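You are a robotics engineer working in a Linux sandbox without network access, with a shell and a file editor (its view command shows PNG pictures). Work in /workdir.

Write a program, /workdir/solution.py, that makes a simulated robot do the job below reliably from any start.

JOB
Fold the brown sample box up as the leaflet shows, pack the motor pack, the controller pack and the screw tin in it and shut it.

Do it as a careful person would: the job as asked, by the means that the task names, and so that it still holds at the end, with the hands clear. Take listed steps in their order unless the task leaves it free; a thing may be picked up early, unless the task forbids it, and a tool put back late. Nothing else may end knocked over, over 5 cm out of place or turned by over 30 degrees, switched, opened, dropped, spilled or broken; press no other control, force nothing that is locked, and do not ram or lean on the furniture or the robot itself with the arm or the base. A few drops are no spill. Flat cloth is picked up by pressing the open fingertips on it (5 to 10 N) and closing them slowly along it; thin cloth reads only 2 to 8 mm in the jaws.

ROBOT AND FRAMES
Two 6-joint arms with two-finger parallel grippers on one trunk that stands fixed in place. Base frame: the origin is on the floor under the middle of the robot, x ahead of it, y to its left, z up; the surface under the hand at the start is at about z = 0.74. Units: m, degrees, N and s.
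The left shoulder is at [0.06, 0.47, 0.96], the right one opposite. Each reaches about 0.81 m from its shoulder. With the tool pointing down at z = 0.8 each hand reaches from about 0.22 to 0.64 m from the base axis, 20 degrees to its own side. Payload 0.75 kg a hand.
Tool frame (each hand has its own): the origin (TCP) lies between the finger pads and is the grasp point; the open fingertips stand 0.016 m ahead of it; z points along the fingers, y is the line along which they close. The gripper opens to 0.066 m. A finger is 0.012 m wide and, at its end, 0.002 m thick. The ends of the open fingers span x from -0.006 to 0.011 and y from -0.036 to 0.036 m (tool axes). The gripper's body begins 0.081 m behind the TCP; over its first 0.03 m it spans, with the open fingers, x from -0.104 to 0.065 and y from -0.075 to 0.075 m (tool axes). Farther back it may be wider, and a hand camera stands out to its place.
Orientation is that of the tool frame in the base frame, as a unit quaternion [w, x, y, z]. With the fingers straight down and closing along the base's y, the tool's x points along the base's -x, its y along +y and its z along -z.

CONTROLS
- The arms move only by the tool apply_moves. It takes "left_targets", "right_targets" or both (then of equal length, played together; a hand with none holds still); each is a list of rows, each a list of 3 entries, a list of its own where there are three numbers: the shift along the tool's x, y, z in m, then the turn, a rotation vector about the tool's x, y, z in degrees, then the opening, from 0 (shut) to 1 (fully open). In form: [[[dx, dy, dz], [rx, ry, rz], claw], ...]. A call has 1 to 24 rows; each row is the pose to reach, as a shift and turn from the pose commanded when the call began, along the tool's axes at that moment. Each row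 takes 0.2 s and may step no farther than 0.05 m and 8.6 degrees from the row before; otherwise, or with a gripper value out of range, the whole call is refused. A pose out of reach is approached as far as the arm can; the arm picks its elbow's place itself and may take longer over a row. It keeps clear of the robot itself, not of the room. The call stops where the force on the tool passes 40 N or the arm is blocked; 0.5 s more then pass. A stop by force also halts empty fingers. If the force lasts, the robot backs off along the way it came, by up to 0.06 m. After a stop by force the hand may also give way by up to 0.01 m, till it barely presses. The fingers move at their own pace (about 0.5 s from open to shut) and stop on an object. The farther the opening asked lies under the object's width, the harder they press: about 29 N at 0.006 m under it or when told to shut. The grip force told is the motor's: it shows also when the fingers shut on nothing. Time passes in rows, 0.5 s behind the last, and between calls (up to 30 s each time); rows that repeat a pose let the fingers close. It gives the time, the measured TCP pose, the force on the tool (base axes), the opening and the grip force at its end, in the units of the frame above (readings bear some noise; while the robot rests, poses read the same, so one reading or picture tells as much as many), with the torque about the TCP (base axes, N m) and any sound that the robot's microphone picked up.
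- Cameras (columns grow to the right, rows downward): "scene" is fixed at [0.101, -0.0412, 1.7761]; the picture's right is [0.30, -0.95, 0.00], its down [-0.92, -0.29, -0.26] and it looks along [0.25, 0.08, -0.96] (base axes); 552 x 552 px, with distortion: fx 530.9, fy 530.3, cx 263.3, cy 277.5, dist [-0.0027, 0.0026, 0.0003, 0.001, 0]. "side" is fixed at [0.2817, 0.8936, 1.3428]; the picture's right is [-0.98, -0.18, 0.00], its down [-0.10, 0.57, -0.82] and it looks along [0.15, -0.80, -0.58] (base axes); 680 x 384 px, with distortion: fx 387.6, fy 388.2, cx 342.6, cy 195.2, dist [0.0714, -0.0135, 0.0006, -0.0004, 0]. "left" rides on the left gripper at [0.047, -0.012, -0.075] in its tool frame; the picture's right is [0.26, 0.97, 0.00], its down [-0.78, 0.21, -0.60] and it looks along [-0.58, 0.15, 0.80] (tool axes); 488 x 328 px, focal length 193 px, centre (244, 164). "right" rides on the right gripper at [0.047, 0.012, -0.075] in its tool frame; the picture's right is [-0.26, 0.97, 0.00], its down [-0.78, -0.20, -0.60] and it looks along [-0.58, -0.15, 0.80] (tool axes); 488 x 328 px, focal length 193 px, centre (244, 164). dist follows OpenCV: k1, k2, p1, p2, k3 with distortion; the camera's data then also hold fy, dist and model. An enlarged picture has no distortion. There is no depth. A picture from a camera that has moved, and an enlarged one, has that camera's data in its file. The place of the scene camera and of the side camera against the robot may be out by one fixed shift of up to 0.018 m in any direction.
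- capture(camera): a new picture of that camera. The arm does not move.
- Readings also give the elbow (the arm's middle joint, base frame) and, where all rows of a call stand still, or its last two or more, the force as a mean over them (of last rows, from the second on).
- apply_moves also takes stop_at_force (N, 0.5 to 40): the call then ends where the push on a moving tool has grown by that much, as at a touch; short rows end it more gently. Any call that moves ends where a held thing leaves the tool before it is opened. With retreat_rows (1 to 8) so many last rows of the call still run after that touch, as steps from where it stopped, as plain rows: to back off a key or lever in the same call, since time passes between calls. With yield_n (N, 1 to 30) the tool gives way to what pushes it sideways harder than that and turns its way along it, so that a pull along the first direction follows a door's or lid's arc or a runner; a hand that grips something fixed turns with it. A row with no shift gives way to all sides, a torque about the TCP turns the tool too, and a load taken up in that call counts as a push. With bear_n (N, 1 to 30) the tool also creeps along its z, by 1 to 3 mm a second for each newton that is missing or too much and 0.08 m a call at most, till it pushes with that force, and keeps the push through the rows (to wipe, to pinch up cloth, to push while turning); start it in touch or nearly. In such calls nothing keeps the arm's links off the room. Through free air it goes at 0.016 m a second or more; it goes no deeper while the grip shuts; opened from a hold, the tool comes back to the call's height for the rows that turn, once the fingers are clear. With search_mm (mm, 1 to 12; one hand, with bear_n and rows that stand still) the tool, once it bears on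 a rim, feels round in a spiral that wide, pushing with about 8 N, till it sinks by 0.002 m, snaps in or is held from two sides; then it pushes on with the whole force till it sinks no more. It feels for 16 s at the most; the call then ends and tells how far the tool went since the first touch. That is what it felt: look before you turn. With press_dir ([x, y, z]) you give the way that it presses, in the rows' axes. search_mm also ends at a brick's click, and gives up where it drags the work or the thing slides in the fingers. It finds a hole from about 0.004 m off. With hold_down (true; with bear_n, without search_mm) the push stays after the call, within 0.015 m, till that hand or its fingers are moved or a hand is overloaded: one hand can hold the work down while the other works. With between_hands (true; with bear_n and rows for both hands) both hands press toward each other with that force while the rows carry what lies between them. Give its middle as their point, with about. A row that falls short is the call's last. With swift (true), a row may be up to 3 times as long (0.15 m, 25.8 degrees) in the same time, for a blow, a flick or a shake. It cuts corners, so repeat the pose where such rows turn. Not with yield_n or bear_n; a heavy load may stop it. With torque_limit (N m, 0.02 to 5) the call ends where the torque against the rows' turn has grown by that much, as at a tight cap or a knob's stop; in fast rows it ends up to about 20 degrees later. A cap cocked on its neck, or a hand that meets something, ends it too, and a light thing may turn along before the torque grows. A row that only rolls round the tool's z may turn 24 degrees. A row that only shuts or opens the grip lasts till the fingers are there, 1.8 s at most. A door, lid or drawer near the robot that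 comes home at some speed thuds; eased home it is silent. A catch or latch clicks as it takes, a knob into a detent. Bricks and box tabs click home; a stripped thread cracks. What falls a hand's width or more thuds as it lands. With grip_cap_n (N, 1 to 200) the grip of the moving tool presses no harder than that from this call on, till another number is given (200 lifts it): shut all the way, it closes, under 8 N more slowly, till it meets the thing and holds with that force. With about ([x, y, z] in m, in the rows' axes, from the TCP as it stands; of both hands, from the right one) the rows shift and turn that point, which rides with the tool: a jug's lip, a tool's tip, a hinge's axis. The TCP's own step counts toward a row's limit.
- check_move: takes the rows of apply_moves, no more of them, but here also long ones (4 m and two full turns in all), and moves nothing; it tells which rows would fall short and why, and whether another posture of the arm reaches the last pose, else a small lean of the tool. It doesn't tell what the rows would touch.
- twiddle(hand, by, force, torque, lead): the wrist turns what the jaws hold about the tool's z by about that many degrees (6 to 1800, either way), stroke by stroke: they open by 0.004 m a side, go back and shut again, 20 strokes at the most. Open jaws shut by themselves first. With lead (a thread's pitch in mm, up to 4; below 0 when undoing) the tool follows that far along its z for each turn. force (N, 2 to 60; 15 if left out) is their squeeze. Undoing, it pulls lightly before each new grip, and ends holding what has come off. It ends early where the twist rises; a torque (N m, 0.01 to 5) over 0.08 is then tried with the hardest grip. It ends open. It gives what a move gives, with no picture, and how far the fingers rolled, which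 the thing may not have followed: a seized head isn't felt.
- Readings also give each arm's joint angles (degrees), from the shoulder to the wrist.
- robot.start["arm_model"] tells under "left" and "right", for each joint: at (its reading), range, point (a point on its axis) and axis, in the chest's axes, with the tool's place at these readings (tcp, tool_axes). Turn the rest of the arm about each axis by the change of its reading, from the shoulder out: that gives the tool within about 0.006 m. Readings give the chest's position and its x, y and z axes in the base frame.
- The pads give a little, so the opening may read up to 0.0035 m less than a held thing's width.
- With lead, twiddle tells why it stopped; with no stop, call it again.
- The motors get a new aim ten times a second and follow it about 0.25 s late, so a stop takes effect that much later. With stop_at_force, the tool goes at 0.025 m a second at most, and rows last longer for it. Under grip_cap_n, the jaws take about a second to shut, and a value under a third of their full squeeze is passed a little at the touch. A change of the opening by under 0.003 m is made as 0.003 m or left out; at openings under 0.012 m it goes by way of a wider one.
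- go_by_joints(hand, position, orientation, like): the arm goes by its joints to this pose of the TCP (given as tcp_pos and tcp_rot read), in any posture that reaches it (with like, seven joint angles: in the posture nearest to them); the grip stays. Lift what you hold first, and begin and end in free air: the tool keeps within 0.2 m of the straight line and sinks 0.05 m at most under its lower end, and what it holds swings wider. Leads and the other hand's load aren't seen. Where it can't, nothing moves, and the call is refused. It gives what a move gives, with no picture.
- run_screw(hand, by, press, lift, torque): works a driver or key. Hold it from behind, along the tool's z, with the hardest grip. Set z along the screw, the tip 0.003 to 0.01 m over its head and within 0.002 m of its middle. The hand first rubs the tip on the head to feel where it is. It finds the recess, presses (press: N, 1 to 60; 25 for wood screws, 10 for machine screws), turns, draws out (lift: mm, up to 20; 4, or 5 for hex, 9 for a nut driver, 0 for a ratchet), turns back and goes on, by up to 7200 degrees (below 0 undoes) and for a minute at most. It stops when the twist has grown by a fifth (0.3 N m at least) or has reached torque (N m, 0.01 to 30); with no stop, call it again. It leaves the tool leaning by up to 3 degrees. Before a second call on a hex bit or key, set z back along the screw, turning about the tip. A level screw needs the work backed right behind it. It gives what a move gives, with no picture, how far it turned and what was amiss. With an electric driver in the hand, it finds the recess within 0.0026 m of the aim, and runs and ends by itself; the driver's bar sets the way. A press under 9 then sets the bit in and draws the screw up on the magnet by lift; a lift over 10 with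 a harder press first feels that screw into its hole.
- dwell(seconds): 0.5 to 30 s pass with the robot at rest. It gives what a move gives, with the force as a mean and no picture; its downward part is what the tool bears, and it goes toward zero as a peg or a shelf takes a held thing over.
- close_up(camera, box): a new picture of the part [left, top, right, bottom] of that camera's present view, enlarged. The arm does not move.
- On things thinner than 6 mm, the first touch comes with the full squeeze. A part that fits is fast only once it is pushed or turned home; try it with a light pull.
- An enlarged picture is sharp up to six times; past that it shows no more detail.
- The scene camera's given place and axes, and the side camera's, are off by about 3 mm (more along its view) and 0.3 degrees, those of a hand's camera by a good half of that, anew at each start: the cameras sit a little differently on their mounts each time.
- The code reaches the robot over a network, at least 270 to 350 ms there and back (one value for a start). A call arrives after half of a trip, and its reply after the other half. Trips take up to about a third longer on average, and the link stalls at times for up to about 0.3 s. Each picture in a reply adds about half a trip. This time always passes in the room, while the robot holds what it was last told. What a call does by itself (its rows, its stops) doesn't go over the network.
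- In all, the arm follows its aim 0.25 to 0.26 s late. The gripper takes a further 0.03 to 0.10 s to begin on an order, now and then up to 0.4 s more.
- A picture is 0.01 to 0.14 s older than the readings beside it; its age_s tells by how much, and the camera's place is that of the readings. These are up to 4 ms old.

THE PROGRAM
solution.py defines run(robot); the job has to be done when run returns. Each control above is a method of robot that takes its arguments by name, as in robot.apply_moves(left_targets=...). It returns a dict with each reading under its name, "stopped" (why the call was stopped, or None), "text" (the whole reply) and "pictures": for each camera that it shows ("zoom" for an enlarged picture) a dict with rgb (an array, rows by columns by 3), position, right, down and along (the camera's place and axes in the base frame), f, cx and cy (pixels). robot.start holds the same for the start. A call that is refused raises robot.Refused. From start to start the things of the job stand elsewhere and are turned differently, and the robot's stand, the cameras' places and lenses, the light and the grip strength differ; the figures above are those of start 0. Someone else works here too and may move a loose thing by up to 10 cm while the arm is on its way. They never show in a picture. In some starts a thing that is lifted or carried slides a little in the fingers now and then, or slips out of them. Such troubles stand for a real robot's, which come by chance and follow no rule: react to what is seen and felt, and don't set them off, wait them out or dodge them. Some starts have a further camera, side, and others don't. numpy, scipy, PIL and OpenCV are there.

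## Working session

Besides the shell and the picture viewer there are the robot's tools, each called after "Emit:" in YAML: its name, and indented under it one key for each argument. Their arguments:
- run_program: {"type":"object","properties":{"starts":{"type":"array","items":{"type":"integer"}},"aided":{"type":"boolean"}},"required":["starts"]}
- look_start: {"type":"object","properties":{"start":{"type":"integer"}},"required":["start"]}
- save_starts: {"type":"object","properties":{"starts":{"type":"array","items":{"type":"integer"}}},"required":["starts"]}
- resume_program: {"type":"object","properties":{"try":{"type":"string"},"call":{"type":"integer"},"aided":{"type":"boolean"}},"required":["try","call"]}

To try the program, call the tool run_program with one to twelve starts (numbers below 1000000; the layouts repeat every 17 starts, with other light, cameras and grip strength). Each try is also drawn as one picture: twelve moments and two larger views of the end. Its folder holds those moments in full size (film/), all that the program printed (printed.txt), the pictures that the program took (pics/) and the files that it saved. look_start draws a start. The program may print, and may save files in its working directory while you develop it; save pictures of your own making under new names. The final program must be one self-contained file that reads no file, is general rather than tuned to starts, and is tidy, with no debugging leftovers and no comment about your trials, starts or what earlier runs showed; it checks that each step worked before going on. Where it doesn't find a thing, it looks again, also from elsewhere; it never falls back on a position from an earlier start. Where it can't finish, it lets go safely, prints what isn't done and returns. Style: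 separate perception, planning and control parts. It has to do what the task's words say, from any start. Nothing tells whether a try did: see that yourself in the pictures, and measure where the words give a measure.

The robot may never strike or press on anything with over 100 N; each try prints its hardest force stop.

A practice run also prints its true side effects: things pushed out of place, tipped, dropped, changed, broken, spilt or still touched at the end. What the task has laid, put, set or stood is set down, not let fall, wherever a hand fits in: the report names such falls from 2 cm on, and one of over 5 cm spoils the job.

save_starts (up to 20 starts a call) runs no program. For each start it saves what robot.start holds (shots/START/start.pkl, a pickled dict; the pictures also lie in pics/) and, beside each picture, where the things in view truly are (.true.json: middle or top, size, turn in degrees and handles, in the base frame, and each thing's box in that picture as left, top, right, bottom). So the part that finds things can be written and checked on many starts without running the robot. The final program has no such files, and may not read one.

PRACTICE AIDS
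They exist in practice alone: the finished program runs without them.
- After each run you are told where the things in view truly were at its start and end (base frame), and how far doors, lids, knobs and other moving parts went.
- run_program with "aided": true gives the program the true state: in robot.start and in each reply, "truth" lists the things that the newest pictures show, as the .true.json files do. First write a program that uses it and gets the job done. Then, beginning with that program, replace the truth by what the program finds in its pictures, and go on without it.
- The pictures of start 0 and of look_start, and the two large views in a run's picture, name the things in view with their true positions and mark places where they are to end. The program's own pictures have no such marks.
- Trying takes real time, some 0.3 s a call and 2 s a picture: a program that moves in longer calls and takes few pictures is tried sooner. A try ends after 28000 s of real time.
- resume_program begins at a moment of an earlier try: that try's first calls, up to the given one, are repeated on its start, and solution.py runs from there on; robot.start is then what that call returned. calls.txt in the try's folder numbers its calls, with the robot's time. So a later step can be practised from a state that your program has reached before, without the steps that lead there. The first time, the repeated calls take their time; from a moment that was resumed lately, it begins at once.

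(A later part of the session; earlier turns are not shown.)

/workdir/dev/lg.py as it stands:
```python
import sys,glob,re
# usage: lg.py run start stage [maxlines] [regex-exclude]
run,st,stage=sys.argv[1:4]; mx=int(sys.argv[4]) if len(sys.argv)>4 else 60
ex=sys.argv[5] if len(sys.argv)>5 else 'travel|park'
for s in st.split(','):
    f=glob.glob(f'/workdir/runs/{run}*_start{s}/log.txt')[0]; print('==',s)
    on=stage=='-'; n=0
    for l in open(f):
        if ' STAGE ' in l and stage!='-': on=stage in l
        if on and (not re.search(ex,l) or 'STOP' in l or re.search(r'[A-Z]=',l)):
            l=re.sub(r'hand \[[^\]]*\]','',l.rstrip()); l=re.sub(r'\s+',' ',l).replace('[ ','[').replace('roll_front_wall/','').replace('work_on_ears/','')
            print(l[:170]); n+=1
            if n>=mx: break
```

Emit:
run_program:
  starts: [5,14,19,24,28,41,43,32,33,34]
  aided: true

```text
start 5: the program ran to its end; ended at 1038 s after 495 calls; force stops 0; side effects: none; picture: runs/068_start5/film.png
truly, at the start (base frame, m): brown sample box middle [0.353, 0.166, 0.741], turned -17.0 degrees; motor pack middle [0.37, -0.113, 0.751], turned 161.0 degrees; brown sample box inside top [0.354, 0.168, 0.743], turned -17.0 degrees; controller pack middle [0.258, -0.218, 0.75], turned -52.0 degrees; screw tin middle [0.476, -0.113, 0.75], turned -93.0 degrees; brown sample box right front ear middle [0.435, 0.035, 0.741], turned to -0.0 degrees (shut 90.0, open 0.0); brown sample box inner wall middle [0.308, 0.016, 0.741], turned to -0.0 degrees (shut 90.0, open 0.0); brown sample box wall top middle [0.316, 0.043, 0.741], turned to -0.0 degrees (shut 90.0, open 0.0); brown sample box front wall middle [0.324, 0.069, 0.741], turned to -0.0 degrees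 (shut 90.0, open 0.0); brown sample box left side middle [0.242, 0.2, 0.741], turned to 0.0 degrees (shut 90.0, open 0.0); brown sample box left front ear middle [0.213, 0.101, 0.741], turned to -0.0 degrees (shut 90.0, open 0.0); brown sample box right side middle [0.465, 0.133, 0.741], turned to 0.0 degrees (shut 90.0, open 0.0); brown sample box back wall middle [0.382, 0.263, 0.741], turned to -0.0 degrees (shut 90.0, open 0.0); brown sample box left back ear middle [0.271, 0.296, 0.741], turned to 0.0 degrees (shut 90.0, open 0.0); brown sample box right back ear middle [0.493, 0.23, 0.741], turned to 0.0 degrees (shut 90.0, open 0.0); leaflet middle [0.624, 0.213, 0.873], turned -98.0 degrees
truly, at the end (base frame, m): brown sample box middle [0.36, -0.02, 0.741], turned 6.0 degrees; motor pack middle [0.319, 0.0, 0.754], turned -174.0 degrees; brown sample box inside top [0.36, -0.019, 0.743], turned 6.0 degrees; controller pack middle [0.398, -0.001, 0.753], turned -84.0 degrees; screw tin middle [0.334, -0.052, 0.753], turned -69.0 degrees
truly, parts that move: brown sample box right front ear turns from 90 (shut) to 0 (open) degrees: -0 at the start, -7 to 145.7 on the way, 89.6 at the end; brown sample box inner wall turns from 90 (shut) to 0 (open) degrees: -0 at the start, -0 to 109.3 on the way, 89.8 at the end; brown sample box wall top turns from 90 (shut) to 0 (open) degrees: -0 at the start, -0 to 97.4 on the way, 89.4 at the end; brown sample box front wall turns from 90 (shut) to 0 (open) degrees: -0 at the start, -0.1 to 90.5 on the way, 89.4 at the end; brown sample box left side turns from 90 (shut) to 0 (open) degrees: 0 at the start, 0 to 140.2 on the way, 89.7 at the end; brown sample box left front ear turns from 90 (shut) to 0 (open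) degrees: -0 at the start, -11.7 to 145.3 on the way, 89.6 at the end; brown sample box right side turns from 90 (shut) to 0 (open) degrees: 0 at the start, 0 to 138.1 on the way, 91.4 at the end; brown sample box back wall turns from 90 (shut) to 0 (open) degrees: -0 at the start, -0.2 to 90.6 on the way, 87.7 at the end
The box is folded, packed and shut.
END 11 FW=89 WT=89 IW=90 BW=88 lid=95 flap=85 FS=91 FFE=90 FBE=91 fw_=96 NS=90 NFE=90 NBE=90 nw_=95 clock 1037 real 1809 cpu 26

start 14: the program ran to its end; ended at 1069 s after 488 calls; force stops 0; side effects: none; picture: runs/068_start14/film.png
truly, at the start (base frame, m): brown sample box middle [0.365, 0.207, 0.741], turned -7.0 degrees; motor pack middle [0.312, -0.144, 0.751], turned -65.0 degrees; brown sample box inside top [0.365, 0.209, 0.743], turned -7.0 degrees; controller pack middle [0.229, -0.003, 0.75], turned 15.0 degrees; screw tin middle [0.4, -0.082, 0.75], turned -4.0 degrees; brown sample box inner wall middle [0.345, 0.052, 0.741], turned to -0.0 degrees (shut 90.0, open 0.0); brown sample box wall top middle [0.349, 0.079, 0.741], turned to -0.0 degrees (shut 90.0, open 0.0); brown sample box front wall middle [0.352, 0.107, 0.741], turned to -0.0 degrees (shut 90.0, open 0.0); brown sample box lid middle [0.39, 0.403, 0.741], turned to 0.0 degrees (shut 90.0, open 0.0); brown sample box back wall middle [0.378, 0.308, 0.741], turned to -0.0 degrees (shut 90.0, open 0.0); brown sample box right lid wing middle [0.495, 0.393, 0.741], turned to 0.0 degrees (shut 90.0, open 0.0); brown sample box right back ear middle [0.493, 0.293, 0.741], turned to 0.0 degrees (shut 90.0, open 0.0); brown sample box right front ear middle [0.467, 0.091, 0.741], turned to -0.0 degrees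 (shut 90.0, open 0.0); leaflet middle [0.622, 0.197, 0.873], turned -102.0 degrees; brown sample box lid flap middle [0.402, 0.494, 0.741], turned to 0.0 degrees (shut 90.0, open 0.0); brown sample box left front ear middle [0.237, 0.12, 0.741], turned to -0.0 degrees (shut 90.0, open 0.0)
truly, at the end (base frame, m): brown sample box middle [0.366, -0.012, 0.741], turned 8.0 degrees; motor pack middle [0.323, 0.004, 0.754], turned -82.0 degrees; brown sample box inside top [0.366, -0.01, 0.743], turned 8.0 degrees; controller pack middle [0.409, 0.004, 0.753], turned 96.0 degrees; screw tin middle [0.337, -0.049, 0.753], turned 2.0 degrees
truly, parts that move: brown sample box inner wall turns from 90 (shut) to 0 (open) degrees: -0 at the start, -0 to 109.4 on the way, 87.8 at the end; brown sample box wall top turns from 90 (shut) to 0 (open) degrees: -0 at the start, -0 to 97.4 on the way, 91.4 at the end; brown sample box front wall turns from 90 (shut) to 0 (open) degrees: -0 at the start, -0.1 to 90.5 on the way, 89.4 at the end; brown sample box lid turns from 90 (shut) to 0 (open) degrees: 0 at the start, -0.1 to 91.4 on the way, 91.4 at the end; brown sample box back wall turns from 90 (shut) to 0 (open) degrees: -0 at the start, -0.8 to 90.6 on the way, 87.4 at the end; brown sample box right lid wing turns from 90 (shut) to 0 (open) degrees: 0 at the start, 0 to 172 on the way, 95.8 at the end; brown sample box right back ear turns from 90 (shut) to 0 (open) degrees: 0 at the start, -6.8 to 172 on the way, 89.6 at the end; brown sample box right front ear turns from 90 (shut) to 0 (open) degrees: -0 at the start, -6.7 to 145.3 on the way, 89.6 at the end
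The box is folded, packed and shut.
END 11 FW=89 WT=91 IW=88 BW=87 lid=91 flap=88 FS=90 FFE=90 FBE=90 fw_=96 NS=90 NFE=90 NBE=90 nw_=96 clock 1069 real 1866 cpu 25

start 19: the program ran to its end; ended at 1012 s after 468 calls; force stops 0; side effects: none; picture: runs/068_start19/film.png
truly, at the start (base frame, m): brown sample box middle [0.424, 0.049, 0.741], turned -10.0 degrees; motor pack middle [0.551, -0.141, 0.751], turned -167.0 degrees; brown sample box inside top [0.424, 0.05, 0.743], turned -10.0 degrees; controller pack middle [0.385, -0.208, 0.75], turned -7.0 degrees; screw tin middle [0.229, -0.073, 0.75], turned -1.0 degrees; brown sample box left side middle [0.31, 0.068, 0.741], turned to 0.0 degrees (shut 90.0, open 0.0); brown sample box left back ear middle [0.327, 0.168, 0.741], turned to 0.0 degrees (shut 90.0, open 0.0); brown sample box inner wall middle [0.398, -0.106, 0.741], turned to 0.0 degrees (shut 90.0, open 0.0); brown sample box back wall middle [0.441, 0.149, 0.741], turned to -0.0 degrees (shut 90.0, open 0.0); brown sample box left front ear middle [0.293, -0.033, 0.741], turned to -0.0 degrees (shut 90.0, open 0.0); brown sample box wall top middle [0.402, -0.079, 0.741], turned to -0.0 degrees (shut 90.0, open 0.0); brown sample box front wall middle [0.407, -0.051, 0.741], turned to -0.0 degrees (shut 90.0, open 0.0); brown sample box left lid wing middle [0.354, 0.264, 0.741], turned to 0.0 degrees (shut 90.0, open 0.0); brown sample box lid middle [0.457, 0.243, 0.741], turned to 0.0 degrees (shut 90.0, open 0.0); brown sample box right side middle [0.539, 0.029, 0.741], turned to 0.0 degrees (shut 90.0, open 0.0); brown sample box right back ear middle [0.555, 0.129, 0.741], turned to 0.0 degrees (shut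 90.0, open 0.0)
truly, at the end (base frame, m): brown sample box middle [0.367, -0.058, 0.741], turned 1.0 degrees; motor pack middle [0.328, -0.034, 0.754], turned -89.0 degrees; brown sample box inside top [0.367, -0.057, 0.743], turned 1.0 degrees; controller pack middle [0.407, -0.044, 0.753], turned -89.0 degrees; screw tin middle [0.335, -0.087, 0.753], turned 61.0 degrees
truly, parts that move: brown sample box left side turns from 90 (shut) to 0 (open) degrees: 0 at the start, 0 to 139.6 on the way, 91.5 at the end; brown sample box left back ear turns from 90 (shut) to 0 (open) degrees: 0 at the start, -10 to 172 on the way, 91.4 at the end; brown sample box inner wall turns from 90 (shut) to 0 (open) degrees: 0 at the start, 0 to 109.8 on the way, 87.2 at the end; brown sample box back wall turns from 90 (shut) to 0 (open) degrees: -0 at the start, -3.1 to 90.6 on the way, 87.6 at the end; brown sample box left front ear turns from 90 (shut) to 0 (open) degrees: -0 at the start, -10 to 144 on the way, 89.6 at the end; brown sample box wall top turns from 90 (shut) to 0 (open) degrees: -0 at the start, -0 to 97.6 on the way, 92 at the end; brown sample box front wall turns from 90 (shut) to 0 (open) degrees: -0 at the start, -0 to 90.5 on the way, 89.4 at the end; brown sample box left lid wing turns from 90 (shut) to 0 (open) degrees: 0 at the start, 0 to 172 on the way, 95.4 at the end
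The box is folded, packed and shut.
END 11 FW=89 WT=92 IW=87 BW=88 lid=93 flap=86 FS=91 FFE=90 FBE=91 fw_=96 NS=92 NFE=90 NBE=91 nw_=95 clock 1012 real 1799 cpu 25

start 24: the program ran to its end; ended at 772 s after 327 calls; force stops 1, the hardest at 40 N; side effects: none; picture: runs/068_start24/film.png
truly, at the start (base frame, m): brown sample box middle [0.392, 0.152, 0.741], turned -21.0 degrees; motor pack middle [0.365, -0.085, 0.751], turned -7.0 degrees; brown sample box inside top [0.393, 0.153, 0.743], turned -21.0 degrees; controller pack middle [0.314, -0.202, 0.75], turned -84.0 degrees; screw tin middle [0.468, -0.184, 0.75], turned 43.0 degrees; brown sample box back wall middle [0.428, 0.246, 0.741], turned to -0.0 degrees (shut 90.0, open 0.0); brown sample box left side middle [0.284, 0.193, 0.741], turned to 0.0 degrees (shut 90.0, open 0.0); brown sample box left back ear middle [0.32, 0.287, 0.741], turned to 0.0 degrees (shut 90.0, open 0.0); brown sample box front wall middle [0.356, 0.057, 0.741], turned to -0.0 degrees (shut 90.0, open 0.0); brown sample box left front ear middle [0.247, 0.098, 0.741], turned to -0.0 degrees (shut 90.0, open 0.0); brown sample box right side middle [0.501, 0.11, 0.741], turned to 0.0 degrees (shut 90.0, open 0.0); brown sample box wall top middle [0.346, 0.031, 0.741], turned to -0.0 degrees (shut 90.0, open 0.0); brown sample box right back ear middle [0.536, 0.205, 0.741], turned to 0.0 degrees (shut 90.0, open 0.0); brown sample box lid middle [0.463, 0.336, 0.741], turned to 0.0 degrees (shut 90.0, open 0.0); brown sample box inner wall middle [0.336, 0.006, 0.741], turned to -0.0 degrees (shut 90.0, open 0.0); brown sample box left lid wing middle [0.365, 0.377, 0.741], turned to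 0.0 degrees (shut 90.0, open 0.0)
truly, at the end (base frame, m): brown sample box middle [0.407, -0.081, 0.742], turned -5.0 degrees; motor pack middle [0.607, -0.316, 0.751], turned -7.0 degrees; brown sample box inside top [0.407, -0.08, 0.743], turned -5.0 degrees; controller pack middle [0.29, -0.316, 0.75], turned -85.0 degrees; screw tin middle [0.511, -0.3, 0.75], turned 43.0 degrees; brown sample box inner wall middle [0.396, -0.209, 0.791], turned to 32.8 degrees (shut 90.0, open 0.0); brown sample box wall top middle [0.396, -0.205, 0.764], turned to 26.9 degrees (shut 90.0, open 0.0); brown sample box left front ear middle [0.328, -0.155, 0.774], turned to 76.5 degrees (shut 90.0, open 0.0); brown sample box front wall middle [0.398, -0.18, 0.752], turned to 24.0 degrees (shut 90.0, open 0.0)
truly, parts that move: brown sample box back wall turns from 90 (shut) to 0 (open) degrees: -0 at the start, -1.5 to 1.4 on the way, -0 at the end; brown sample box left side turns from 90 (shut) to 0 (open) degrees: 0 at the start, 0 to 128.6 on the way, 71.1 at the end; brown sample box left back ear turns from 90 (shut) to 0 (open) degrees: 0 at the start, -0.2 to 148.3 on the way, 63 at the end; brown sample box front wall turns from 90 (shut) to 0 (open) degrees: -0 at the start, -0 to 90.5 on the way, 24 at the end; brown sample box left front ear turns from 90 (shut) to 0 (open) degrees: -0 at the start, -0.2 to 146.7 on the way, 76.5 at the end; brown sample box right side turns from 90 (shut) to 0 (open) degrees: 0 at the start, 0 to 138.6 on the way, 68.1 at the end; brown sample box wall top turns from 90 (shut) to 0 (open) degrees: -0 at the start, -0 to 97.4 on the way, 26.9 at the end; brown sample box right back ear turns from 90 (shut) to 0 (open) degrees: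 0 at the start, -4.9 to 144.1 on the way, 74.5 at the end
front wall, attempt 1: a move was stopped in row 7 (right hand): the force on the tool passed its limit at 40 N (the readings are from after the stop)
front wall, attempt 2: the finger is caught on the front wall
front wall, attempt 3: the finger is caught on the front wall
front wall, attempt 4: the finger is caught on the front wall
Stopped: 4 attempts have failed. Not done: front wall, ears tucked, near wing, far wing, flap, packing, lid.
END 4 FW=24 WT=27 IW=33 FS=68 FFE=80 FBE=74 NS=71 NFE=76 NBE=63 nw_=1 clock 772 real 1384 cpu 21

start 28: the program ran to its end; ended at 1035 s after 472 calls; force stops 0; side effects: none; picture: runs/068_start28/film.png
truly, at the start (base frame, m): brown sample box middle [0.338, 0.142, 0.741], turned -15.0 degrees; motor pack middle [0.405, -0.126, 0.751], turned 13.0 degrees; brown sample box inside top [0.338, 0.143, 0.743], turned -15.0 degrees; controller pack middle [0.542, 0.067, 0.75], turned -169.0 degrees; screw tin middle [0.23, -0.119, 0.75], turned -78.0 degrees; brown sample box back wall middle [0.365, 0.239, 0.741], turned to -0.0 degrees (shut 90.0, open 0.0); brown sample box right back ear middle [0.476, 0.208, 0.741], turned to 0.0 degrees (shut 90.0, open 0.0); brown sample box right side middle [0.45, 0.111, 0.741], turned to 0.0 degrees (shut 90.0, open 0.0); brown sample box lid middle [0.39, 0.332, 0.741], turned to 0.0 degrees (shut 90.0, open 0.0); brown sample box right lid wing middle [0.493, 0.307, 0.741], turned to 0.0 degrees (shut 90.0, open 0.0); brown sample box left back ear middle [0.253, 0.269, 0.741], turned to 0.0 degrees (shut 90.0, open 0.0); brown sample box left side middle [0.226, 0.172, 0.741], turned to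 0.0 degrees (shut 90.0, open 0.0); brown sample box front wall middle [0.311, 0.044, 0.741], turned to -0.0 degrees (shut 90.0, open 0.0); brown sample box inner wall middle [0.297, -0.01, 0.741], turned to -0.0 degrees (shut 90.0, open 0.0); brown sample box left lid wing middle [0.289, 0.363, 0.741], turned to 0.0 degrees (shut 90.0, open 0.0); brown sample box right front ear middle [0.423, 0.012, 0.741], turned to -0.0 degrees (shut 90.0, open 0.0)
truly, at the end (base frame, m): brown sample box middle [0.38, -0.058, 0.741], turned 1.0 degrees; motor pack middle [0.34, -0.033, 0.754], turned 1.0 degrees; controller pack middle [0.422, -0.047, 0.753], turned 91.0 degrees; screw tin middle [0.353, -0.092, 0.753], turned -153.0 degrees
truly, parts that move: brown sample box back wall turns from 90 (shut) to 0 (open) degrees: -0 at the start, -0.4 to 90.7 on the way, 87.6 at the end; brown sample box right back ear turns from 90 (shut) to 0 (open) degrees: 0 at the start, -2.7 to 172 on the way, 91.7 at the end; brown sample box right side turns from 90 (shut) to 0 (open) degrees: 0 at the start, 0 to 135.9 on the way, 90.9 at the end; brown sample box lid turns from 90 (shut) to 0 (open) degrees: 0 at the start, 0 to 92.1 on the way, 92.1 at the end; brown sample box right lid wing turns from 90 (shut) to 0 (open) degrees: 0 at the start, 0 to 172 on the way, 95.2 at the end; brown sample box left back ear turns from 90 (shut) to 0 (open) degrees: 0 at the start, -10.7 to 172 on the way, 91.2 at the end; brown sample box left side turns from 90 (shut) to 0 (open) degrees: 0 at the start, 0 to 139.9 on the way, 89.6 at the end; brown sample box front wall turns from 90 (shut) to 0 (open) degrees: -0 at the start, -0.1 to 90.5 on the way, 89.4 at the end
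The box is folded, packed and shut.
END 11 FW=89 WT=92 IW=87 BW=88 lid=92 flap=88 FS=91 FFE=90 FBE=92 fw_=95 NS=90 NFE=90 NBE=91 nw_=96 clock 1034 real 1792 cpu 24

start 41: the program ran to its end; ended at 1023 s after 457 calls; force stops 0; side effects: none; picture: runs/068_start41/film.png
truly, at the start (base frame, m): brown sample box middle [0.392, 0.152, 0.741], turned -21.0 degrees; motor pack middle [0.365, -0.085, 0.751], turned -7.0 degrees; brown sample box inside top [0.393, 0.153, 0.743], turned -21.0 degrees; controller pack middle [0.313, -0.202, 0.75], turned -84.0 degrees; screw tin middle [0.468, -0.185, 0.75], turned 43.0 degrees; brown sample box front wall middle [0.356, 0.057, 0.741], turned to -0.0 degrees (shut 90.0, open 0.0); brown sample box left front ear middle [0.247, 0.098, 0.741], turned to -0.0 degrees (shut 90.0, open 0.0); brown sample box wall top middle [0.346, 0.031, 0.741], turned to -0.0 degrees (shut 90.0, open 0.0); brown sample box left side middle [0.284, 0.193, 0.741], turned to 0.0 degrees (shut 90.0, open 0.0); brown sample box inner wall middle [0.336, 0.006, 0.741], turned to -0.0 degrees (shut 90.0, open 0.0); brown sample box back wall middle [0.428, 0.246, 0.741], turned to -0.0 degrees (shut 90.0, open 0.0); brown sample box right front ear middle [0.464, 0.015, 0.741], turned to -0.0 degrees (shut 90.0, open 0.0); brown sample box right side middle [0.501, 0.11, 0.741], turned to 0.0 degrees (shut 90.0, open 0.0); brown sample box left back ear middle [0.32, 0.287, 0.741], turned to 0.0 degrees (shut 90.0, open 0.0); brown sample box right back ear middle [0.536, 0.204, 0.741], turned to 0.0 degrees (shut 90.0, open 0.0); brown sample box lid middle [0.463, 0.336, 0.741], turned to 0.0 degrees (shut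 90.0, open 0.0)
truly, at the end (base frame, m): brown sample box middle [0.39, -0.058, 0.741], turned 2.0 degrees; motor pack middle [0.351, -0.033, 0.754], turned 2.0 degrees; brown sample box inside top [0.39, -0.056, 0.743], turned 2.0 degrees; controller pack middle [0.43, -0.044, 0.753], turned -88.0 degrees; screw tin middle [0.361, -0.088, 0.753], turned 51.0 degrees
truly, parts that move: brown sample box front wall turns from 90 (shut) to 0 (open) degrees: -0 at the start, -0 to 90.5 on the way, 89.4 at the end; brown sample box left front ear turns from 90 (shut) to 0 (open) degrees: -0 at the start, -1.3 to 147.6 on the way, 89.6 at the end; brown sample box wall top turns from 90 (shut) to 0 (open) degrees: -0 at the start, -0 to 97.4 on the way, 92 at the end; brown sample box left side turns from 90 (shut) to 0 (open) degrees: 0 at the start, 0 to 131.5 on the way, 89.6 at the end; brown sample box inner wall turns from 90 (shut) to 0 (open) degrees: -0 at the start, -0 to 109.9 on the way, 87.2 at the end; brown sample box back wall turns from 90 (shut) to 0 (open) degrees: -0 at the start, -3 to 90.6 on the way, 87.5 at the end; brown sample box right front ear turns from 90 (shut) to 0 (open) degrees: -0 at the start, -6.3 to 146.7 on the way, 89.6 at the end; brown sample box right side turns from 90 (shut) to 0 (open) degrees: 0 at the start, 0 to 137.7 on the way, 91.4 at the end
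The box is folded, packed and shut.
END 11 FW=89 WT=92 IW=87 BW=88 lid=92 flap=87 FS=91 FFE=90 FBE=92 fw_=96 NS=90 NFE=90 NBE=91 nw_=94 clock 1022 real 1777 cpu 24

start 43: the program ran to its end; ended at 1018 s after 479 calls; force stops 0; side effects: none; picture: runs/068_start43/film.png
truly, at the start (base frame, m): brown sample box middle [0.343, 0.16, 0.741], turned 4.0 degrees; motor pack middle [0.355, -0.247, 0.751], turned -122.0 degrees; brown sample box inside top [0.343, 0.162, 0.743], turned 4.0 degrees; controller pack middle [0.528, -0.241, 0.75], turned -77.0 degrees; screw tin middle [0.385, -0.089, 0.75], turned -9.0 degrees; brown sample box right side middle [0.459, 0.168, 0.741], turned to 0.0 degrees (shut 90.0, open 0.0); brown sample box front wall middle [0.35, 0.059, 0.741], turned to -0.0 degrees (shut 90.0, open 0.0); brown sample box right front ear middle [0.466, 0.066, 0.741], turned to -0.0 degrees (shut 90.0, open 0.0); brown sample box wall top middle [0.352, 0.031, 0.741], turned to -0.0 degrees (shut 90.0, open 0.0); brown sample box back wall middle [0.335, 0.261, 0.741], turned to -0.0 degrees (shut 90.0, open 0.0); brown sample box inner wall middle [0.354, 0.004, 0.741], turned to -0.0 degrees (shut 90.0, open 0.0); brown sample box right back ear middle [0.451, 0.269, 0.741], turned to 0.0 degrees (shut 90.0, open 0.0); brown sample box left side middle [0.227, 0.151, 0.741], turned to 0.0 degrees (shut 90.0, open 0.0); brown sample box left front ear middle [0.235, 0.049, 0.741], turned to -0.0 degrees (shut 90.0, open 0.0); brown sample box left back ear middle [0.22, 0.252, 0.741], turned to 0.0 degrees (shut 90.0, open 0.0); brown sample box lid middle [0.328, 0.357, 0.741], turned to 0.0 degrees (shut 90.0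, open 0.0)
truly, at the end (base frame, m): brown sample box middle [0.382, -0.063, 0.741], turned 1.0 degrees; motor pack middle [0.345, -0.04, 0.754], turned -89.0 degrees; brown sample box inside top [0.382, -0.061, 0.743], turned 1.0 degrees; controller pack middle [0.417, -0.051, 0.753], turned -89.0 degrees; screw tin middle [0.35, -0.094, 0.753], turned -8.0 degrees
truly, parts that move: brown sample box right side turns from 90 (shut) to 0 (open) degrees: 0 at the start, 0 to 136.9 on the way, 91.4 at the end; brown sample box front wall turns from 90 (shut) to 0 (open) degrees: -0 at the start, -0 to 90.5 on the way, 89.4 at the end; brown sample box right front ear turns from 90 (shut) to 0 (open) degrees: -0 at the start, -4.7 to 146.9 on the way, 89.6 at the end; brown sample box wall top turns from 90 (shut) to 0 (open) degrees: -0 at the start, -0 to 97.9 on the way, 92.2 at the end; brown sample box back wall turns from 90 (shut) to 0 (open) degrees: -0 at the start, -4 to 90.6 on the way, 87.5 at the end; brown sample box inner wall turns from 90 (shut) to 0 (open) degrees: -0 at the start, -0 to 108.5 on the way, 86.9 at the end; brown sample box right back ear turns from 90 (shut) to 0 (open) degrees: 0 at the start, -4.7 to 172 on the way, 91.5 at the end; brown sample box left side turns from 90 (shut) to 0 (open) degrees: 0 at the start, 0 to 138.1 on the way, 90.3 at the end
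The box is folded, packed and shut.
END 11 FW=89 WT=92 IW=87 BW=88 lid=92 flap=88 FS=91 FFE=90 FBE=92 fw_=96 NS=90 NFE=90 NBE=91 nw_=95 clock 1018 real 1763 cpu 25

start 32: the program ran to its end; ended at 979 s after 470 calls; force stops 0; side effects: none; picture: runs/068_start32/film.png
truly, at the start (base frame, m): brown sample box middle [0.349, 0.119, 0.741], turned -23.0 degrees; motor pack middle [0.581, -0.173, 0.751], turned -161.0 degrees; brown sample box inside top [0.35, 0.121, 0.743], turned -23.0 degrees; controller pack middle [0.461, -0.292, 0.75], turned 41.0 degrees; screw tin middle [0.278, -0.151, 0.75], turned 115.0 degrees; brown sample box back wall middle [0.389, 0.212, 0.741], turned to -0.0 degrees (shut 90.0, open 0.0); brown sample box right side middle [0.456, 0.073, 0.741], turned to 0.0 degrees (shut 90.0, open 0.0); brown sample box right back ear middle [0.496, 0.166, 0.741], turned to 0.0 degrees (shut 90.0, open 0.0); brown sample box left side middle [0.243, 0.165, 0.741], turned to 0.0 degrees (shut 90.0, open 0.0); brown sample box left back ear middle [0.283, 0.257, 0.741], turned to 0.0 degrees (shut 90.0, open 0.0); brown sample box front wall middle [0.309, 0.026, 0.741], turned to -0.0 degrees (shut 90.0, open 0.0); brown sample box lid middle [0.427, 0.3, 0.741], turned to 0.0 degrees (shut 90.0, open 0.0); brown sample box right lid wing middle [0.526, 0.261, 0.741], turned to 0.0 degrees (shut 90.0, open 0.0); brown sample box right front ear middle [0.416, -0.021, 0.741], turned to -0.0 degrees (shut 90.0, open 0.0); brown sample box wall top middle [0.298, 0.0, 0.741], turned to -0.0 degrees (shut 90.0, open 0.0); brown sample box left lid wing middle [0.331, 0.345, 0.741], turned to 0.0 degrees (shut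 90.0, open 0.0)
truly, at the end (base frame, m): brown sample box middle [0.359, -0.066, 0.741], turned 0.0 degrees; motor pack middle [0.319, -0.041, 0.754], turned -89.0 degrees; brown sample box inside top [0.359, -0.064, 0.743], turned 0.0 degrees; controller pack middle [0.399, -0.053, 0.753], turned 92.0 degrees; screw tin middle [0.332, -0.097, 0.753], turned 118.0 degrees; brown sample box wall top middle [0.359, -0.139, 0.791], turned to 89.9 degrees (shut 90.0, open 0.0)
truly, parts that move: brown sample box back wall turns from 90 (shut) to 0 (open) degrees: -0 at the start, -1.6 to 90.6 on the way, 87.4 at the end; brown sample box right side turns from 90 (shut) to 0 (open) degrees: 0 at the start, 0 to 138.6 on the way, 91.4 at the end; brown sample box right back ear turns from 90 (shut) to 0 (open) degrees: 0 at the start, -7.8 to 172 on the way, 91.2 at the end; brown sample box left side turns from 90 (shut) to 0 (open) degrees: 0 at the start, 0 to 139.2 on the way, 89.4 at the end; brown sample box left back ear turns from 90 (shut) to 0 (open) degrees: 0 at the start, -9.4 to 172 on the way, 90.3 at the end; brown sample box front wall turns from 90 (shut) to 0 (open) degrees: -0 at the start, -0 to 90.5 on the way, 89.4 at the end; brown sample box lid turns from 90 (shut) to 0 (open) degrees: 0 at the start, 0 to 91.2 on the way, 91 at the end; brown sample box right lid wing turns from 90 (shut) to 0 (open) degrees: 0 at the start, 0 to 172 on the way, 96.2 at the end
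The box is folded, packed and shut.
END 11 FW=89 WT=90 IW=89 BW=87 lid=91 flap=88 FS=91 FFE=90 FBE=91 fw_=96 NS=89 NFE=90 NBE=90 nw_=95 clock 979 real 1738 cpu 27

start 33: the program ran to its end; ended at 983 s after 467 calls; force stops 0; side effects: none; picture: runs/068_start33/film.png
truly, at the start (base frame, m): brown sample box middle [0.294, 0.227, 0.741], turned 1.0 degrees; motor pack middle [0.399, -0.054, 0.751], turned -66.0 degrees; brown sample box inside top [0.294, 0.229, 0.743], turned 1.0 degrees; controller pack middle [0.314, -0.182, 0.75], turned 31.0 degrees; screw tin middle [0.489, -0.088, 0.75], turned 66.0 degrees; brown sample box inner wall middle [0.296, 0.07, 0.741], turned to -0.0 degrees (shut 90.0, open 0.0); brown sample box front wall middle [0.296, 0.126, 0.741], turned to -0.0 degrees (shut 90.0, open 0.0); brown sample box wall top middle [0.296, 0.098, 0.741], turned to -0.0 degrees (shut 90.0, open 0.0); brown sample box right front ear middle [0.412, 0.126, 0.741], turned to -0.0 degrees (shut 90.0, open 0.0); brown sample box right side middle [0.41, 0.229, 0.741], turned to 0.0 degrees (shut 90.0, open 0.0); brown sample box left front ear middle [0.18, 0.123, 0.741], turned to -0.0 degrees (shut 90.0, open 0.0); brown sample box left side middle [0.178, 0.225, 0.741], turned to 0.0 degrees (shut 90.0, open 0.0); brown sample box back wall middle [0.292, 0.328, 0.741], turned to -0.0 degrees (shut 90.0, open 0.0); brown sample box right back ear middle [0.408, 0.33, 0.741], turned to 0.0 degrees (shut 90.0, open 0.0); brown sample box left back ear middle [0.177, 0.326, 0.741], turned to 0.0 degrees (shut 90.0, open 0.0); leaflet middle [0.643, 0.242, 0.873], turned -102.0 degrees
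truly, at the end (base frame, m): brown sample box middle [0.368, -0.042, 0.741], turned 3.0 degrees; motor pack middle [0.327, -0.021, 0.754], turned -86.0 degrees; brown sample box inside top [0.367, -0.04, 0.743], turned 3.0 degrees; controller pack middle [0.407, -0.027, 0.753], turned 93.0 degrees; screw tin middle [0.338, -0.077, 0.753], turned 67.0 degrees
truly, parts that move: brown sample box inner wall turns from 90 (shut) to 0 (open) degrees: -0 at the start, -0 to 109.7 on the way, 87.2 at the end; brown sample box front wall turns from 90 (shut) to 0 (open) degrees: -0 at the start, -0 to 90.5 on the way, 89.4 at the end; brown sample box wall top turns from 90 (shut) to 0 (open) degrees: -0 at the start, -0 to 97 on the way, 92 at the end; brown sample box right front ear turns from 90 (shut) to 0 (open) degrees: -0 at the start, -3.2 to 147.5 on the way, 89.6 at the end; brown sample box right side turns from 90 (shut) to 0 (open) degrees: 0 at the start, 0 to 136.2 on the way, 91.4 at the end; brown sample box left front ear turns from 90 (shut) to 0 (open) degrees: -0 at the start, -2.3 to 145.3 on the way, 89.6 at the end; brown sample box left side turns from 90 (shut) to 0 (open) degrees: 0 at the start, 0 to 135.6 on the way, 89.6 at the end; brown sample box back wall turns from 90 (shut) to 0 (open) degrees: -0 at the start, -1.2 to 90.6 on the way, 87.4 at the end
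The box is folded, packed and shut.
END 11 FW=89 WT=92 IW=87 BW=87 lid=92 flap=87 FS=91 FFE=90 FBE=90 fw_=95 NS=90 NFE=90 NBE=89 nw_=95 clock 983 real 1762 cpu 23

start 34: the program ran to its end; ended at 1080 s after 488 calls; force stops 0; side effects: none; picture: runs/068_start34/film.png
truly, at the start (base frame, m): brown sample box middle [0.382, 0.159, 0.741], turned 25.0 degrees; motor pack middle [0.466, -0.169, 0.751], turned -46.0 degrees; brown sample box inside top [0.381, 0.16, 0.743], turned 25.0 degrees; controller pack middle [0.306, -0.26, 0.75], turned -6.0 degrees; screw tin middle [0.634, -0.077, 0.75], turned 50.0 degrees; brown sample box left side middle [0.276, 0.11, 0.741], turned to 0.0 degrees (shut 90.0, open 0.0); brown sample box left front ear middle [0.32, 0.017, 0.741], turned to -0.0 degrees (shut 90.0, open 0.0); brown sample box front wall middle [0.424, 0.067, 0.741], turned to -0.0 degrees (shut 90.0, open 0.0); brown sample box left back ear middle [0.234, 0.201, 0.741], turned to 0.0 degrees (shut 90.0, open 0.0); brown sample box back wall middle [0.339, 0.25, 0.741], turned to -0.0 degrees (shut 90.0, open 0.0); brown sample box wall top middle [0.436, 0.041, 0.741], turned to -0.0 degrees (shut 90.0, open 0.0); brown sample box inner wall middle [0.448, 0.016, 0.741], turned to -0.0 degrees (shut 90.0, open 0.0); brown sample box right side middle [0.487, 0.207, 0.741], turned to 0.0 degrees (shut 90.0, open 0.0); brown sample box right front ear middle [0.53, 0.114, 0.741], turned to -0.0 degrees (shut 90.0, open 0.0); brown sample box right back ear middle [0.445, 0.299, 0.741], turned to 0.0 degrees (shut 90.0, open 0.0); brown sample box left lid wing middle [0.202, 0.296, 0.741], turned to 0.0 degrees (shut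 90.0, open 0.0)
truly, at the end (base frame, m): brown sample box middle [0.386, -0.027, 0.741], turned -7.0 degrees; motor pack middle [0.353, 0.0, 0.754], turned -7.0 degrees; brown sample box inside top [0.386, -0.025, 0.743], turned -7.0 degrees; controller pack middle [0.422, -0.023, 0.753], turned -96.0 degrees; screw tin middle [0.349, -0.056, 0.753], turned 44.0 degrees
truly, parts that move: brown sample box left side turns from 90 (shut) to 0 (open) degrees: 0 at the start, 0 to 142.2 on the way, 89.7 at the end; brown sample box left front ear turns from 90 (shut) to 0 (open) degrees: -0 at the start, -15.2 to 143.9 on the way, 89.6 at the end; brown sample box front wall turns from 90 (shut) to 0 (open) degrees: -0 at the start, -0.1 to 90.5 on the way, 89.4 at the end; brown sample box left back ear turns from 90 (shut) to 0 (open) degrees: 0 at the start, -15.1 to 172 on the way, 90.3 at the end; brown sample box back wall turns from 90 (shut) to 0 (open) degrees: -0 at the start, -1.2 to 90.6 on the way, 87.6 at the end; brown sample box wall top turns from 90 (shut) to 0 (open) degrees: -0 at the start, -0 to 97.2 on the way, 92.3 at the end; brown sample box inner wall turns from 90 (shut) to 0 (open) degrees: -0 at the start, -0 to 109.8 on the way, 86.8 at the end; brown sample box right side turns from 90 (shut) to 0 (open) degrees: 0 at the start, 0 to 127.5 on the way, 91.4 at the end
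The box is folded, packed and shut.
END 11 FW=89 WT=92 IW=87 BW=88 lid=94 flap=85 FS=91 FFE=90 FBE=91 fw_=94 NS=90 NFE=90 NBE=90 nw_=95 clock 1080 real 1860 cpu 25
```

```bash
cd /workdir; python3 dev/lg.py 068 24 "front wall" 120 "travel|fold_up|lift/" | cut -c1-190
```

```text
== 24
202 STAGE front wall clock 445.3 real 735 cpu 17
208 LOOK [0.392 -0.058 0.535] vs true [4.9 0.6] -0.5 tilt 0 349/360 []
213 fold_up/lift r lag [-3 -5 -2] F [-8 -12 30] op 55.5/7 WT=15 IW=18
214 fold_up/lift r lag [-3 -4 -2] F [-7 -12 29] op 53.5/6 WT=12 IW=37
215 lift/release r lag [-1 -1 -1] F [3 2 6] op 66.0/0 WT=0 IW=14
217 LOOK [0.392 -0.057 0.52 ] vs true [5.2 1. ] -0.5 tilt 0 265/276 [('inner wall', 14, 14.3)]
218 roll_in/withdraw r lag [0 0 -1] F [-1 0 -3] op 66.0/0
222 LOOK [0.392 -0.057 0.499] vs true [5.2 0.8] -0.5 tilt 0 307/322 []
223 pinch/grip l lag [2 3 -1] F [-1 2 2] op 12.3/0
224 pinch/shut l lag [3 3 0] F [-2 4 2] op 1.8/32 lid=-0 NS=90
225 roll_in/hold l lag [4 2 0] F [-2 4 16] op 1.8/33
230 LOOK [0.395 -0.058 0.771] vs true [5.3 0.5] -0.2 tilt 0 351/366 []
231 approach/hover r lag [0 0 -1] F [-3 1 1] op 0.0/26
232 roll_in/lift r lag [2 -5 -2] F [-1 -3 -1] op 0.0/26 FW=41 WT=11 IW=32 NFE=85
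233 roll_in/lift r lag [-1 0 0] F [-5 -3 2] op 59.7/1 FW=89 WT=7 IW=25 FS=72 FFE=90 NFE=90
234 roll_in/over r lag [8 -2 5] F [8 0 -1] op 45.2/3 FW=90 WT=39 IW=34 FS=90
235 roll_in/down r lag [8 3 13] F [3 3 5] op 34.5/1 FW=86 WT=88 IW=36
236 roll_in/round r lag [0 2 2] F [-2 0 4] op 32.3/2 FW=88 WT=96 IW=40
237 roll_in/round r lag [0 -3 -1] F [0 -1 2] op 23.5/6 IW=55 STOP stopped in row 1 (right hand): the held thing left the tool; the commanded pose is now the measured one
238 roll_in/round l lag [4 3 0] F [4 -5 7] op 1.8/33 | r lag [0 0 -1] F [2 0 -2] op 23.5/6
239 roll_in/close r lag [2 1 2] F [-4 -4 3] op 19.0/33 IW=63
240 pinch_double_wall/sink r lag [-1 1 -1] F [-1 -1 2] op 26.5/1 WT=88 IW=72 STOP stopped in row 7 (right hand): the force on the tool passed its limit at 40 N (the readi
240 front wall, attempt 1: a move was stopped in row 7 (right hand): the force on the tool passed its limit at 40 N (the readings are from after the stop); the commanded 
241 clear_hands/withdraw r lag [-1 1 -4] F [0 -1 -2] op 42.3/0 FW=50 WT=57 IW=37 FS=75 FFE=80 NFE=87
242 clear_hands/withdraw l lag [-1 0 -5] F [0 -1 -3] op 17.7/0 NS=71 NFE=76
245 LOOK [0.398 -0.057 1.346] vs true [3.7 1.2] -0.7 tilt 0 236/257 [('front wall', 60, 50.0), ('inner wall', 103, 36.5)]
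249 LOOK [0.398 -0.057 1.484] vs true [4.2 1. ] -0.5 tilt 0 366/451 []
250 unroll/hold l lag [-1 1 0] F [-2 2 23] op 43.7/0
252 unroll/sweep+leave r lag [-1 4 4] F [3 4 -2] op 0.0/26 FW=-0 WT=29 IW=21
253 unroll/sweep+leave r lag [-2 -1 2] F [0 0 -2] op 0.0/26 FW=14 WT=17 IW=26
254 unroll/leave l lag [1 -1 0] F [0 -1 -2] op 43.7/0
258 TRUE [('front wall', 14.4, 4), ('wall top', 17.1, 4), ('inner wall', 26.3, 4)] tilt 0
259 LOOK [0.399 -0.058 1.412] vs true [4.2 0.7] -0.6 tilt 0 170/242 [('front wall', 23, 14.4), ('inner wall', 35, 26.3)]
263 LOOK [0.399 -0.058 1.309] vs true [3.9 1. ] -0.7 tilt 0 318/351 []
264 pinch/grip l lag [-3 0 1] F [-3 4 1] op 12.0/1
265 pinch/shut l lag [0 1 1] F [-3 4 1] op 2.0/33 NS=89
266 roll_in/hold l lag [0 0 1] F [0 1 15] op 2.0/33
270 LOOK [0.398 -0.058 1.469] vs true [4.5 1.2] -0.5 tilt 0 351/365 []
271 roll_in/lift r lag [6 -2 0] F [-1 -2 -2] op 0.0/26 FW=25 WT=48 IW=45 NFE=78
272 roll_in/lift r lag [4 -1 2] F [-5 -2 1] op 60.0/0 WT=29 IW=36 NFE=82
273 roll_in/over r lag [8 -4 1] F [8 0 -2] op 44.0/2 WT=32 FS=84
274 roll_in/down r lag [3 -5 -4] F [-1 -2 -2] op 35.2/1 FW=13 WT=28 FS=80 FFE=72 NFE=77
275 roll_in/round r lag [19 -19 -1] F [2 -4 2] op 32.0/1 FW=29 WT=45 IW=44 FS=57 FFE=64 NFE=81
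276 roll_in/round r lag [20 -21 -1] F [2 -7 2] op 25.0/3 FW=32 FS=52 FFE=91 NFE=84
276 front wall, attempt 2: the finger is caught on the front wall
277 clear_hands/withdraw r lag [3 0 1] F [1 1 -3] op 41.0/0 FW=25 WT=27 IW=33 FS=68 FFE=80 NFE=82
278 clear_hands/withdraw l lag [-1 -1 -3] F [0 0 -3] op 18.2/0 NS=71 NFE=76 NBE=67
281 LOOK [0.4 -0.064 -0.487] vs true [6. 0.8] 0.5 tilt 0 221/301 [('front wall', 30, 24.1), ('inner wall', 55, 33.1)]
285 LOOK [0.4 -0.064 -0.562] vs true [5.9 0.8] 0.4 tilt 0 294/379 []
286 pinch/grip l lag [-1 -2 1] F [-3 4 2] op 12.0/0
287 pinch/shut l lag [0 -2 1] F [-3 4 1] op 2.0/33 FW=20 NS=88 NFE=78
288 roll_in/hold l lag [1 -2 1] F [-1 2 14] op 2.0/34 FW=16
292 LOOK [0.4 -0.064 -0.188] vs true [5.6 1.1] -0.2 tilt 0 310/338 []
293 roll_in/lift r lag [4 -5 0] F [1 -1 -3] op 0.0/26 FW=25 WT=45 IW=44 NFE=80
294 roll_in/lift r lag [2 -3 0] F [-4 -1 1] op 60.5/0 WT=29 IW=36 FS=70 NFE=83
295 roll_in/over r lag [9 -8 -2] F [7 0 -3] op 45.2/2 WT=31 FS=78
296 roll_in/down r lag [5 -7 -2] F [4 0 -1] op 34.0/0 FW=13 WT=41 IW=44 FS=76 FFE=66 NFE=78
297 roll_in/round r lag [19 -23 -3] F [4 -6 2] op 32.3/1 FW=26 WT=47 FS=60 FFE=62
298 roll_in/round r lag [19 -21 -1] F [2 -7 2] op 24.5/1 FW=34 FFE=84 NFE=84
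298 front wall, attempt 3: the finger is caught on the front wall
299 clear_hands/withdraw r lag [1 -3 0] F [0 0 -2] op 40.5/0 FW=25 WT=26 IW=32 FS=66 FFE=80
300 clear_hands/withdraw l lag [2 1 -3] F [0 0 -2] op 18.2/0 NS=71 NFE=76
303 LOOK [0.407 -0.072 -2.633] vs true [5.7 0.8] 0.4 tilt 0 234/290 [('front wall', 21, 24.0), ('inner wall', 63, 32.2)]
308 LOOK [0.406 -0.072 -2.71 ] vs true [5.5 0.7] 0.3 tilt 0 303/364 []
309 pinch/grip l lag [1 1 1] F [-3 3 1] op 12.0/0
310 pinch/shut l lag [4 0 2] F [-2 2 1] op 2.0/33 FW=18 NS=88
311 roll_in/hold l lag [4 0 2] F [1 1 15] op 2.0/33 FW=16
315 LOOK [0.41 -0.073 -2.371] vs true [5.7 0.4] -0.4 tilt 0 345/355 []
316 approach/hover r lag [0 0 -1] F [-4 -1 2] op 0.0/26
317 roll_in/lift r lag [0 -4 -1] F [0 -2 -2] op 0.0/26 FW=24 WT=47 IW=45 NFE=79
318 roll_in/lift r lag [0 -2 1] F [-3 -2 2] op 60.0/0 FW=22 WT=29 IW=36 FS=69 NFE=81
319 roll_in/over r lag [7 -8 -1] F [9 0 -3] op 45.5/2 FW=24 WT=32 FS=80
320 roll_in/down r lag [2 -7 -2] F [2 0 -2] op 36.0/1 FW=11 WT=40 IW=45 FS=76 FFE=69 NFE=77
321 roll_in/round r lag [15 -22 -1] F [4 -6 1] op 32.0/1 FW=28 WT=46 FS=60 FFE=62 NFE=79
322 roll_in/round r lag [15 -23 -2] F [2 -8 3] op 24.8/2 FW=32 FFE=85 NFE=83
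322 front wall, attempt 4: the finger is caught on the front wall
322 Stopped: 4 attempts have failed. Not done: front wall, ears tucked, near wing, far wing, flap, packing, lid.
323 clear_hands/withdraw r lag [-2 -2 1] F [-1 0 -2] op 40.8/0 FW=25 WT=27 IW=33 FS=68 FFE=80
324 clear_hands/withdraw l lag [0 1 2] F [0 0 -2] op 18.2/0 NS=71 NFE=76 NBE=63
327 END 4 FW=24 WT=27 IW=33 FS=68 FFE=80 FBE=74 NS=71 NFE=76 NBE=63 nw_=1 clock 772 real 1384 cpu 21
```

```bash
cd /workdir; for f in runs/068_start*/log.txt; do echo -n "$f "; grep -E "roll_in/(down|round) r" $f | sed -E 's/.*roll_in\///; s/ +/ /g; s/op [0-9.]+\/[0-9]+//; s/STOP.*/STOP/' | head -2 | tr '\n' ';' | cut -c1-200;  done; grep -h -A3 "STAND\|STOOD" runs/068_start41/log.txt runs/068_start43/log.txt | cut -c1-250; grep -h "carried\|laid" runs/068_start41/log.txt runs/068_start43/log.txt | cut -c1-150
```

```text
runs/068_start14/log.txt down r lag [ 7 4 11] F [4 4 4]  FW=87 WT=89 IW=37 FS=90;round r lag [5 1 4] F [-3 -1 6]  WT=96 IW=38;
runs/068_start19/log.txt down r lag [ 9 5 13] F [4 4 6]  FW=87 WT=92 IW=30;round r lag [4 2 4] F [-1 -2 7]  WT=97 IW=39;
runs/068_start24/log.txt down r lag [ 8 3 13] F [3 3 5]  FW=86 WT=88 IW=36;round r lag [0 2 2] F [-2 0 4]  FW=88 WT=96 IW=40;
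runs/068_start28/log.txt down r lag [ 8 3 12] F [3 2 5]  FW=88 WT=95 IW=36 FS=90 FFE=90 NS=90;round r lag [5 1 5] F [-1 -1 6]  WT=97 IW=40;
runs/068_start32/log.txt down r lag [ 8 4 11] F [3 2 4]  FW=88 WT=96 IW=30 FS=90;round r lag [8 1 7] F [-1 -1 7]  IW=36;
runs/068_start33/log.txt down r lag [ 6 4 10] F [2 3 4]  FW=86 WT=85 IW=44 FS=90;round r lag [3 0 1] F [-3 -1 5]  FW=88 WT=95;
runs/068_start34/log.txt down r lag [ 9 3 13] F [4 2 5]  FW=86 WT=87 IW=36;round r lag [5 1 6] F [ 0 -1 7]  FW=88 WT=91 IW=46;
runs/068_start41/log.txt down r lag [ 9 5 14] F [3 3 6]  FW=86 WT=86 IW=40;round r lag [1 3 2] F [-2 -1 5]  FW=88 WT=96 IW=44;
runs/068_start43/log.txt down r lag [ 8 4 15] F [-1 -1 5]  FW=88 WT=97 FS=90 FFE=90 NS=91 STOP;round r lag [2 0 1] F [-1 -1 7]  IW=48;
runs/068_start5/log.txt down r lag [ 7 4 16] F [-1 0 3]  FW=84 WT=76 IW=38 FS=88 STOP;round r lag [ 3 -2 -1] F [-1 0 6]  WT=97;
36 STAND room 33.2222
37 travel/travel r lag [ 0  0 -1] F [-4 -2  0] op 65.9/0 
38 travel/travel r lag [-1  0  0] F [0 0 1] op 65.9/0 
39 clear_things/dev_stand r lag [-1  1  0] F [-5 -2  2] op 65.9/0 
--
44 STOOD {'name': 'screw tin', 'centre': [0.449, -0.278, 0.75], 'size': [0.042, 0.042, 0.02], 'yaw': 51.0, 'tilt': 0, 'foot_top_z': [0.74, 0.76], 'n': 44}
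45 travel/travel r lag [-2  1  0] F [-4 -3  2] op 65.9/0 
46 travel/travel r lag [0 1 1] F [0 0 2] op 65.9/0 
47 reach screw tin 0.6887 [ 0.001  -0.0015  0.    ]
--
36 STAND room 46.699
37 travel/travel r lag [-1  0 -2] F [-4 -2  1] op 66.0/0 
38 travel/travel r lag [-2  0  0] F [-2 -1  2] op 66.0/0 
39 clear_things/dev_stand r lag [3 2 0] F [-4 -1  2] op 66.0/0 
--
44 STOOD {'name': 'motor pack', 'centre': [0.342, -0.198, 0.751], 'size': [0.052, 0.052, 0.022], 'yaw': -122.0, 'tilt': 0, 'foot_top_z': [0.74, 0.762], 'n': 44}
45 travel/travel r lag [ 1 -1  2] F [-5 -3  0] op 65.8/0 
46 travel/travel r lag [1 1 3] F [1 1 1] op 65.8/0 
47 reach controller pack 0.77 [-0.0015  0.     -1.    ]
51 carried screw tin 0.0409 True 0.0409
54 laid screw tin 0.7049 [ 0.0035 -0.001   0.    ]
61 carried controller pack 0.0369 True 0.0369
64 laid controller pack 0.8019 [-0.0025 -0.0005  0.    ]
71 carried motor pack 0.0509 True 0.0509
74 laid motor pack 0.8674 [ 0.0015 -0.004   0.    ]
380 carried motor pack 0.0507 True 0.0507
383 laid motor pack 0.6624 [-0.004  0.    -1.   ]
390 carried controller pack 0.0369 True 0.0369
393 laid controller pack 0.7639 [-0.004  0.     0.   ]
401 carried screw tin 0.0409 True 0.0409
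404 laid screw tin 0.8921 [-0.003  0.001  0.   ]
51 carried controller pack 0.0367 True 0.0367
54 laid controller pack 0.7876 [ 0.     -0.0025  0.    ]
61 carried motor pack 0.0508 True 0.0508
64 laid motor pack 0.891 [-0.003  -0.0025 -1.    ]
71 carried screw tin 0.0408 True 0.0408
74 laid screw tin 0.7104 [ 0.0005 -0.0035  0.    ]
404 carried motor pack 0.0508 True 0.0508
407 laid motor pack 0.8538 [ 0.002  -0.0035  0.    ]
415 carried controller pack 0.0367 True 0.0367
418 laid controller pack 0.7538 [-0.0065 -0.001   0.    ]
426 carried screw tin 0.0408 True 0.0408
429 laid screw tin 0.9825 [-0.0005 -0.0005  0.    ]
```

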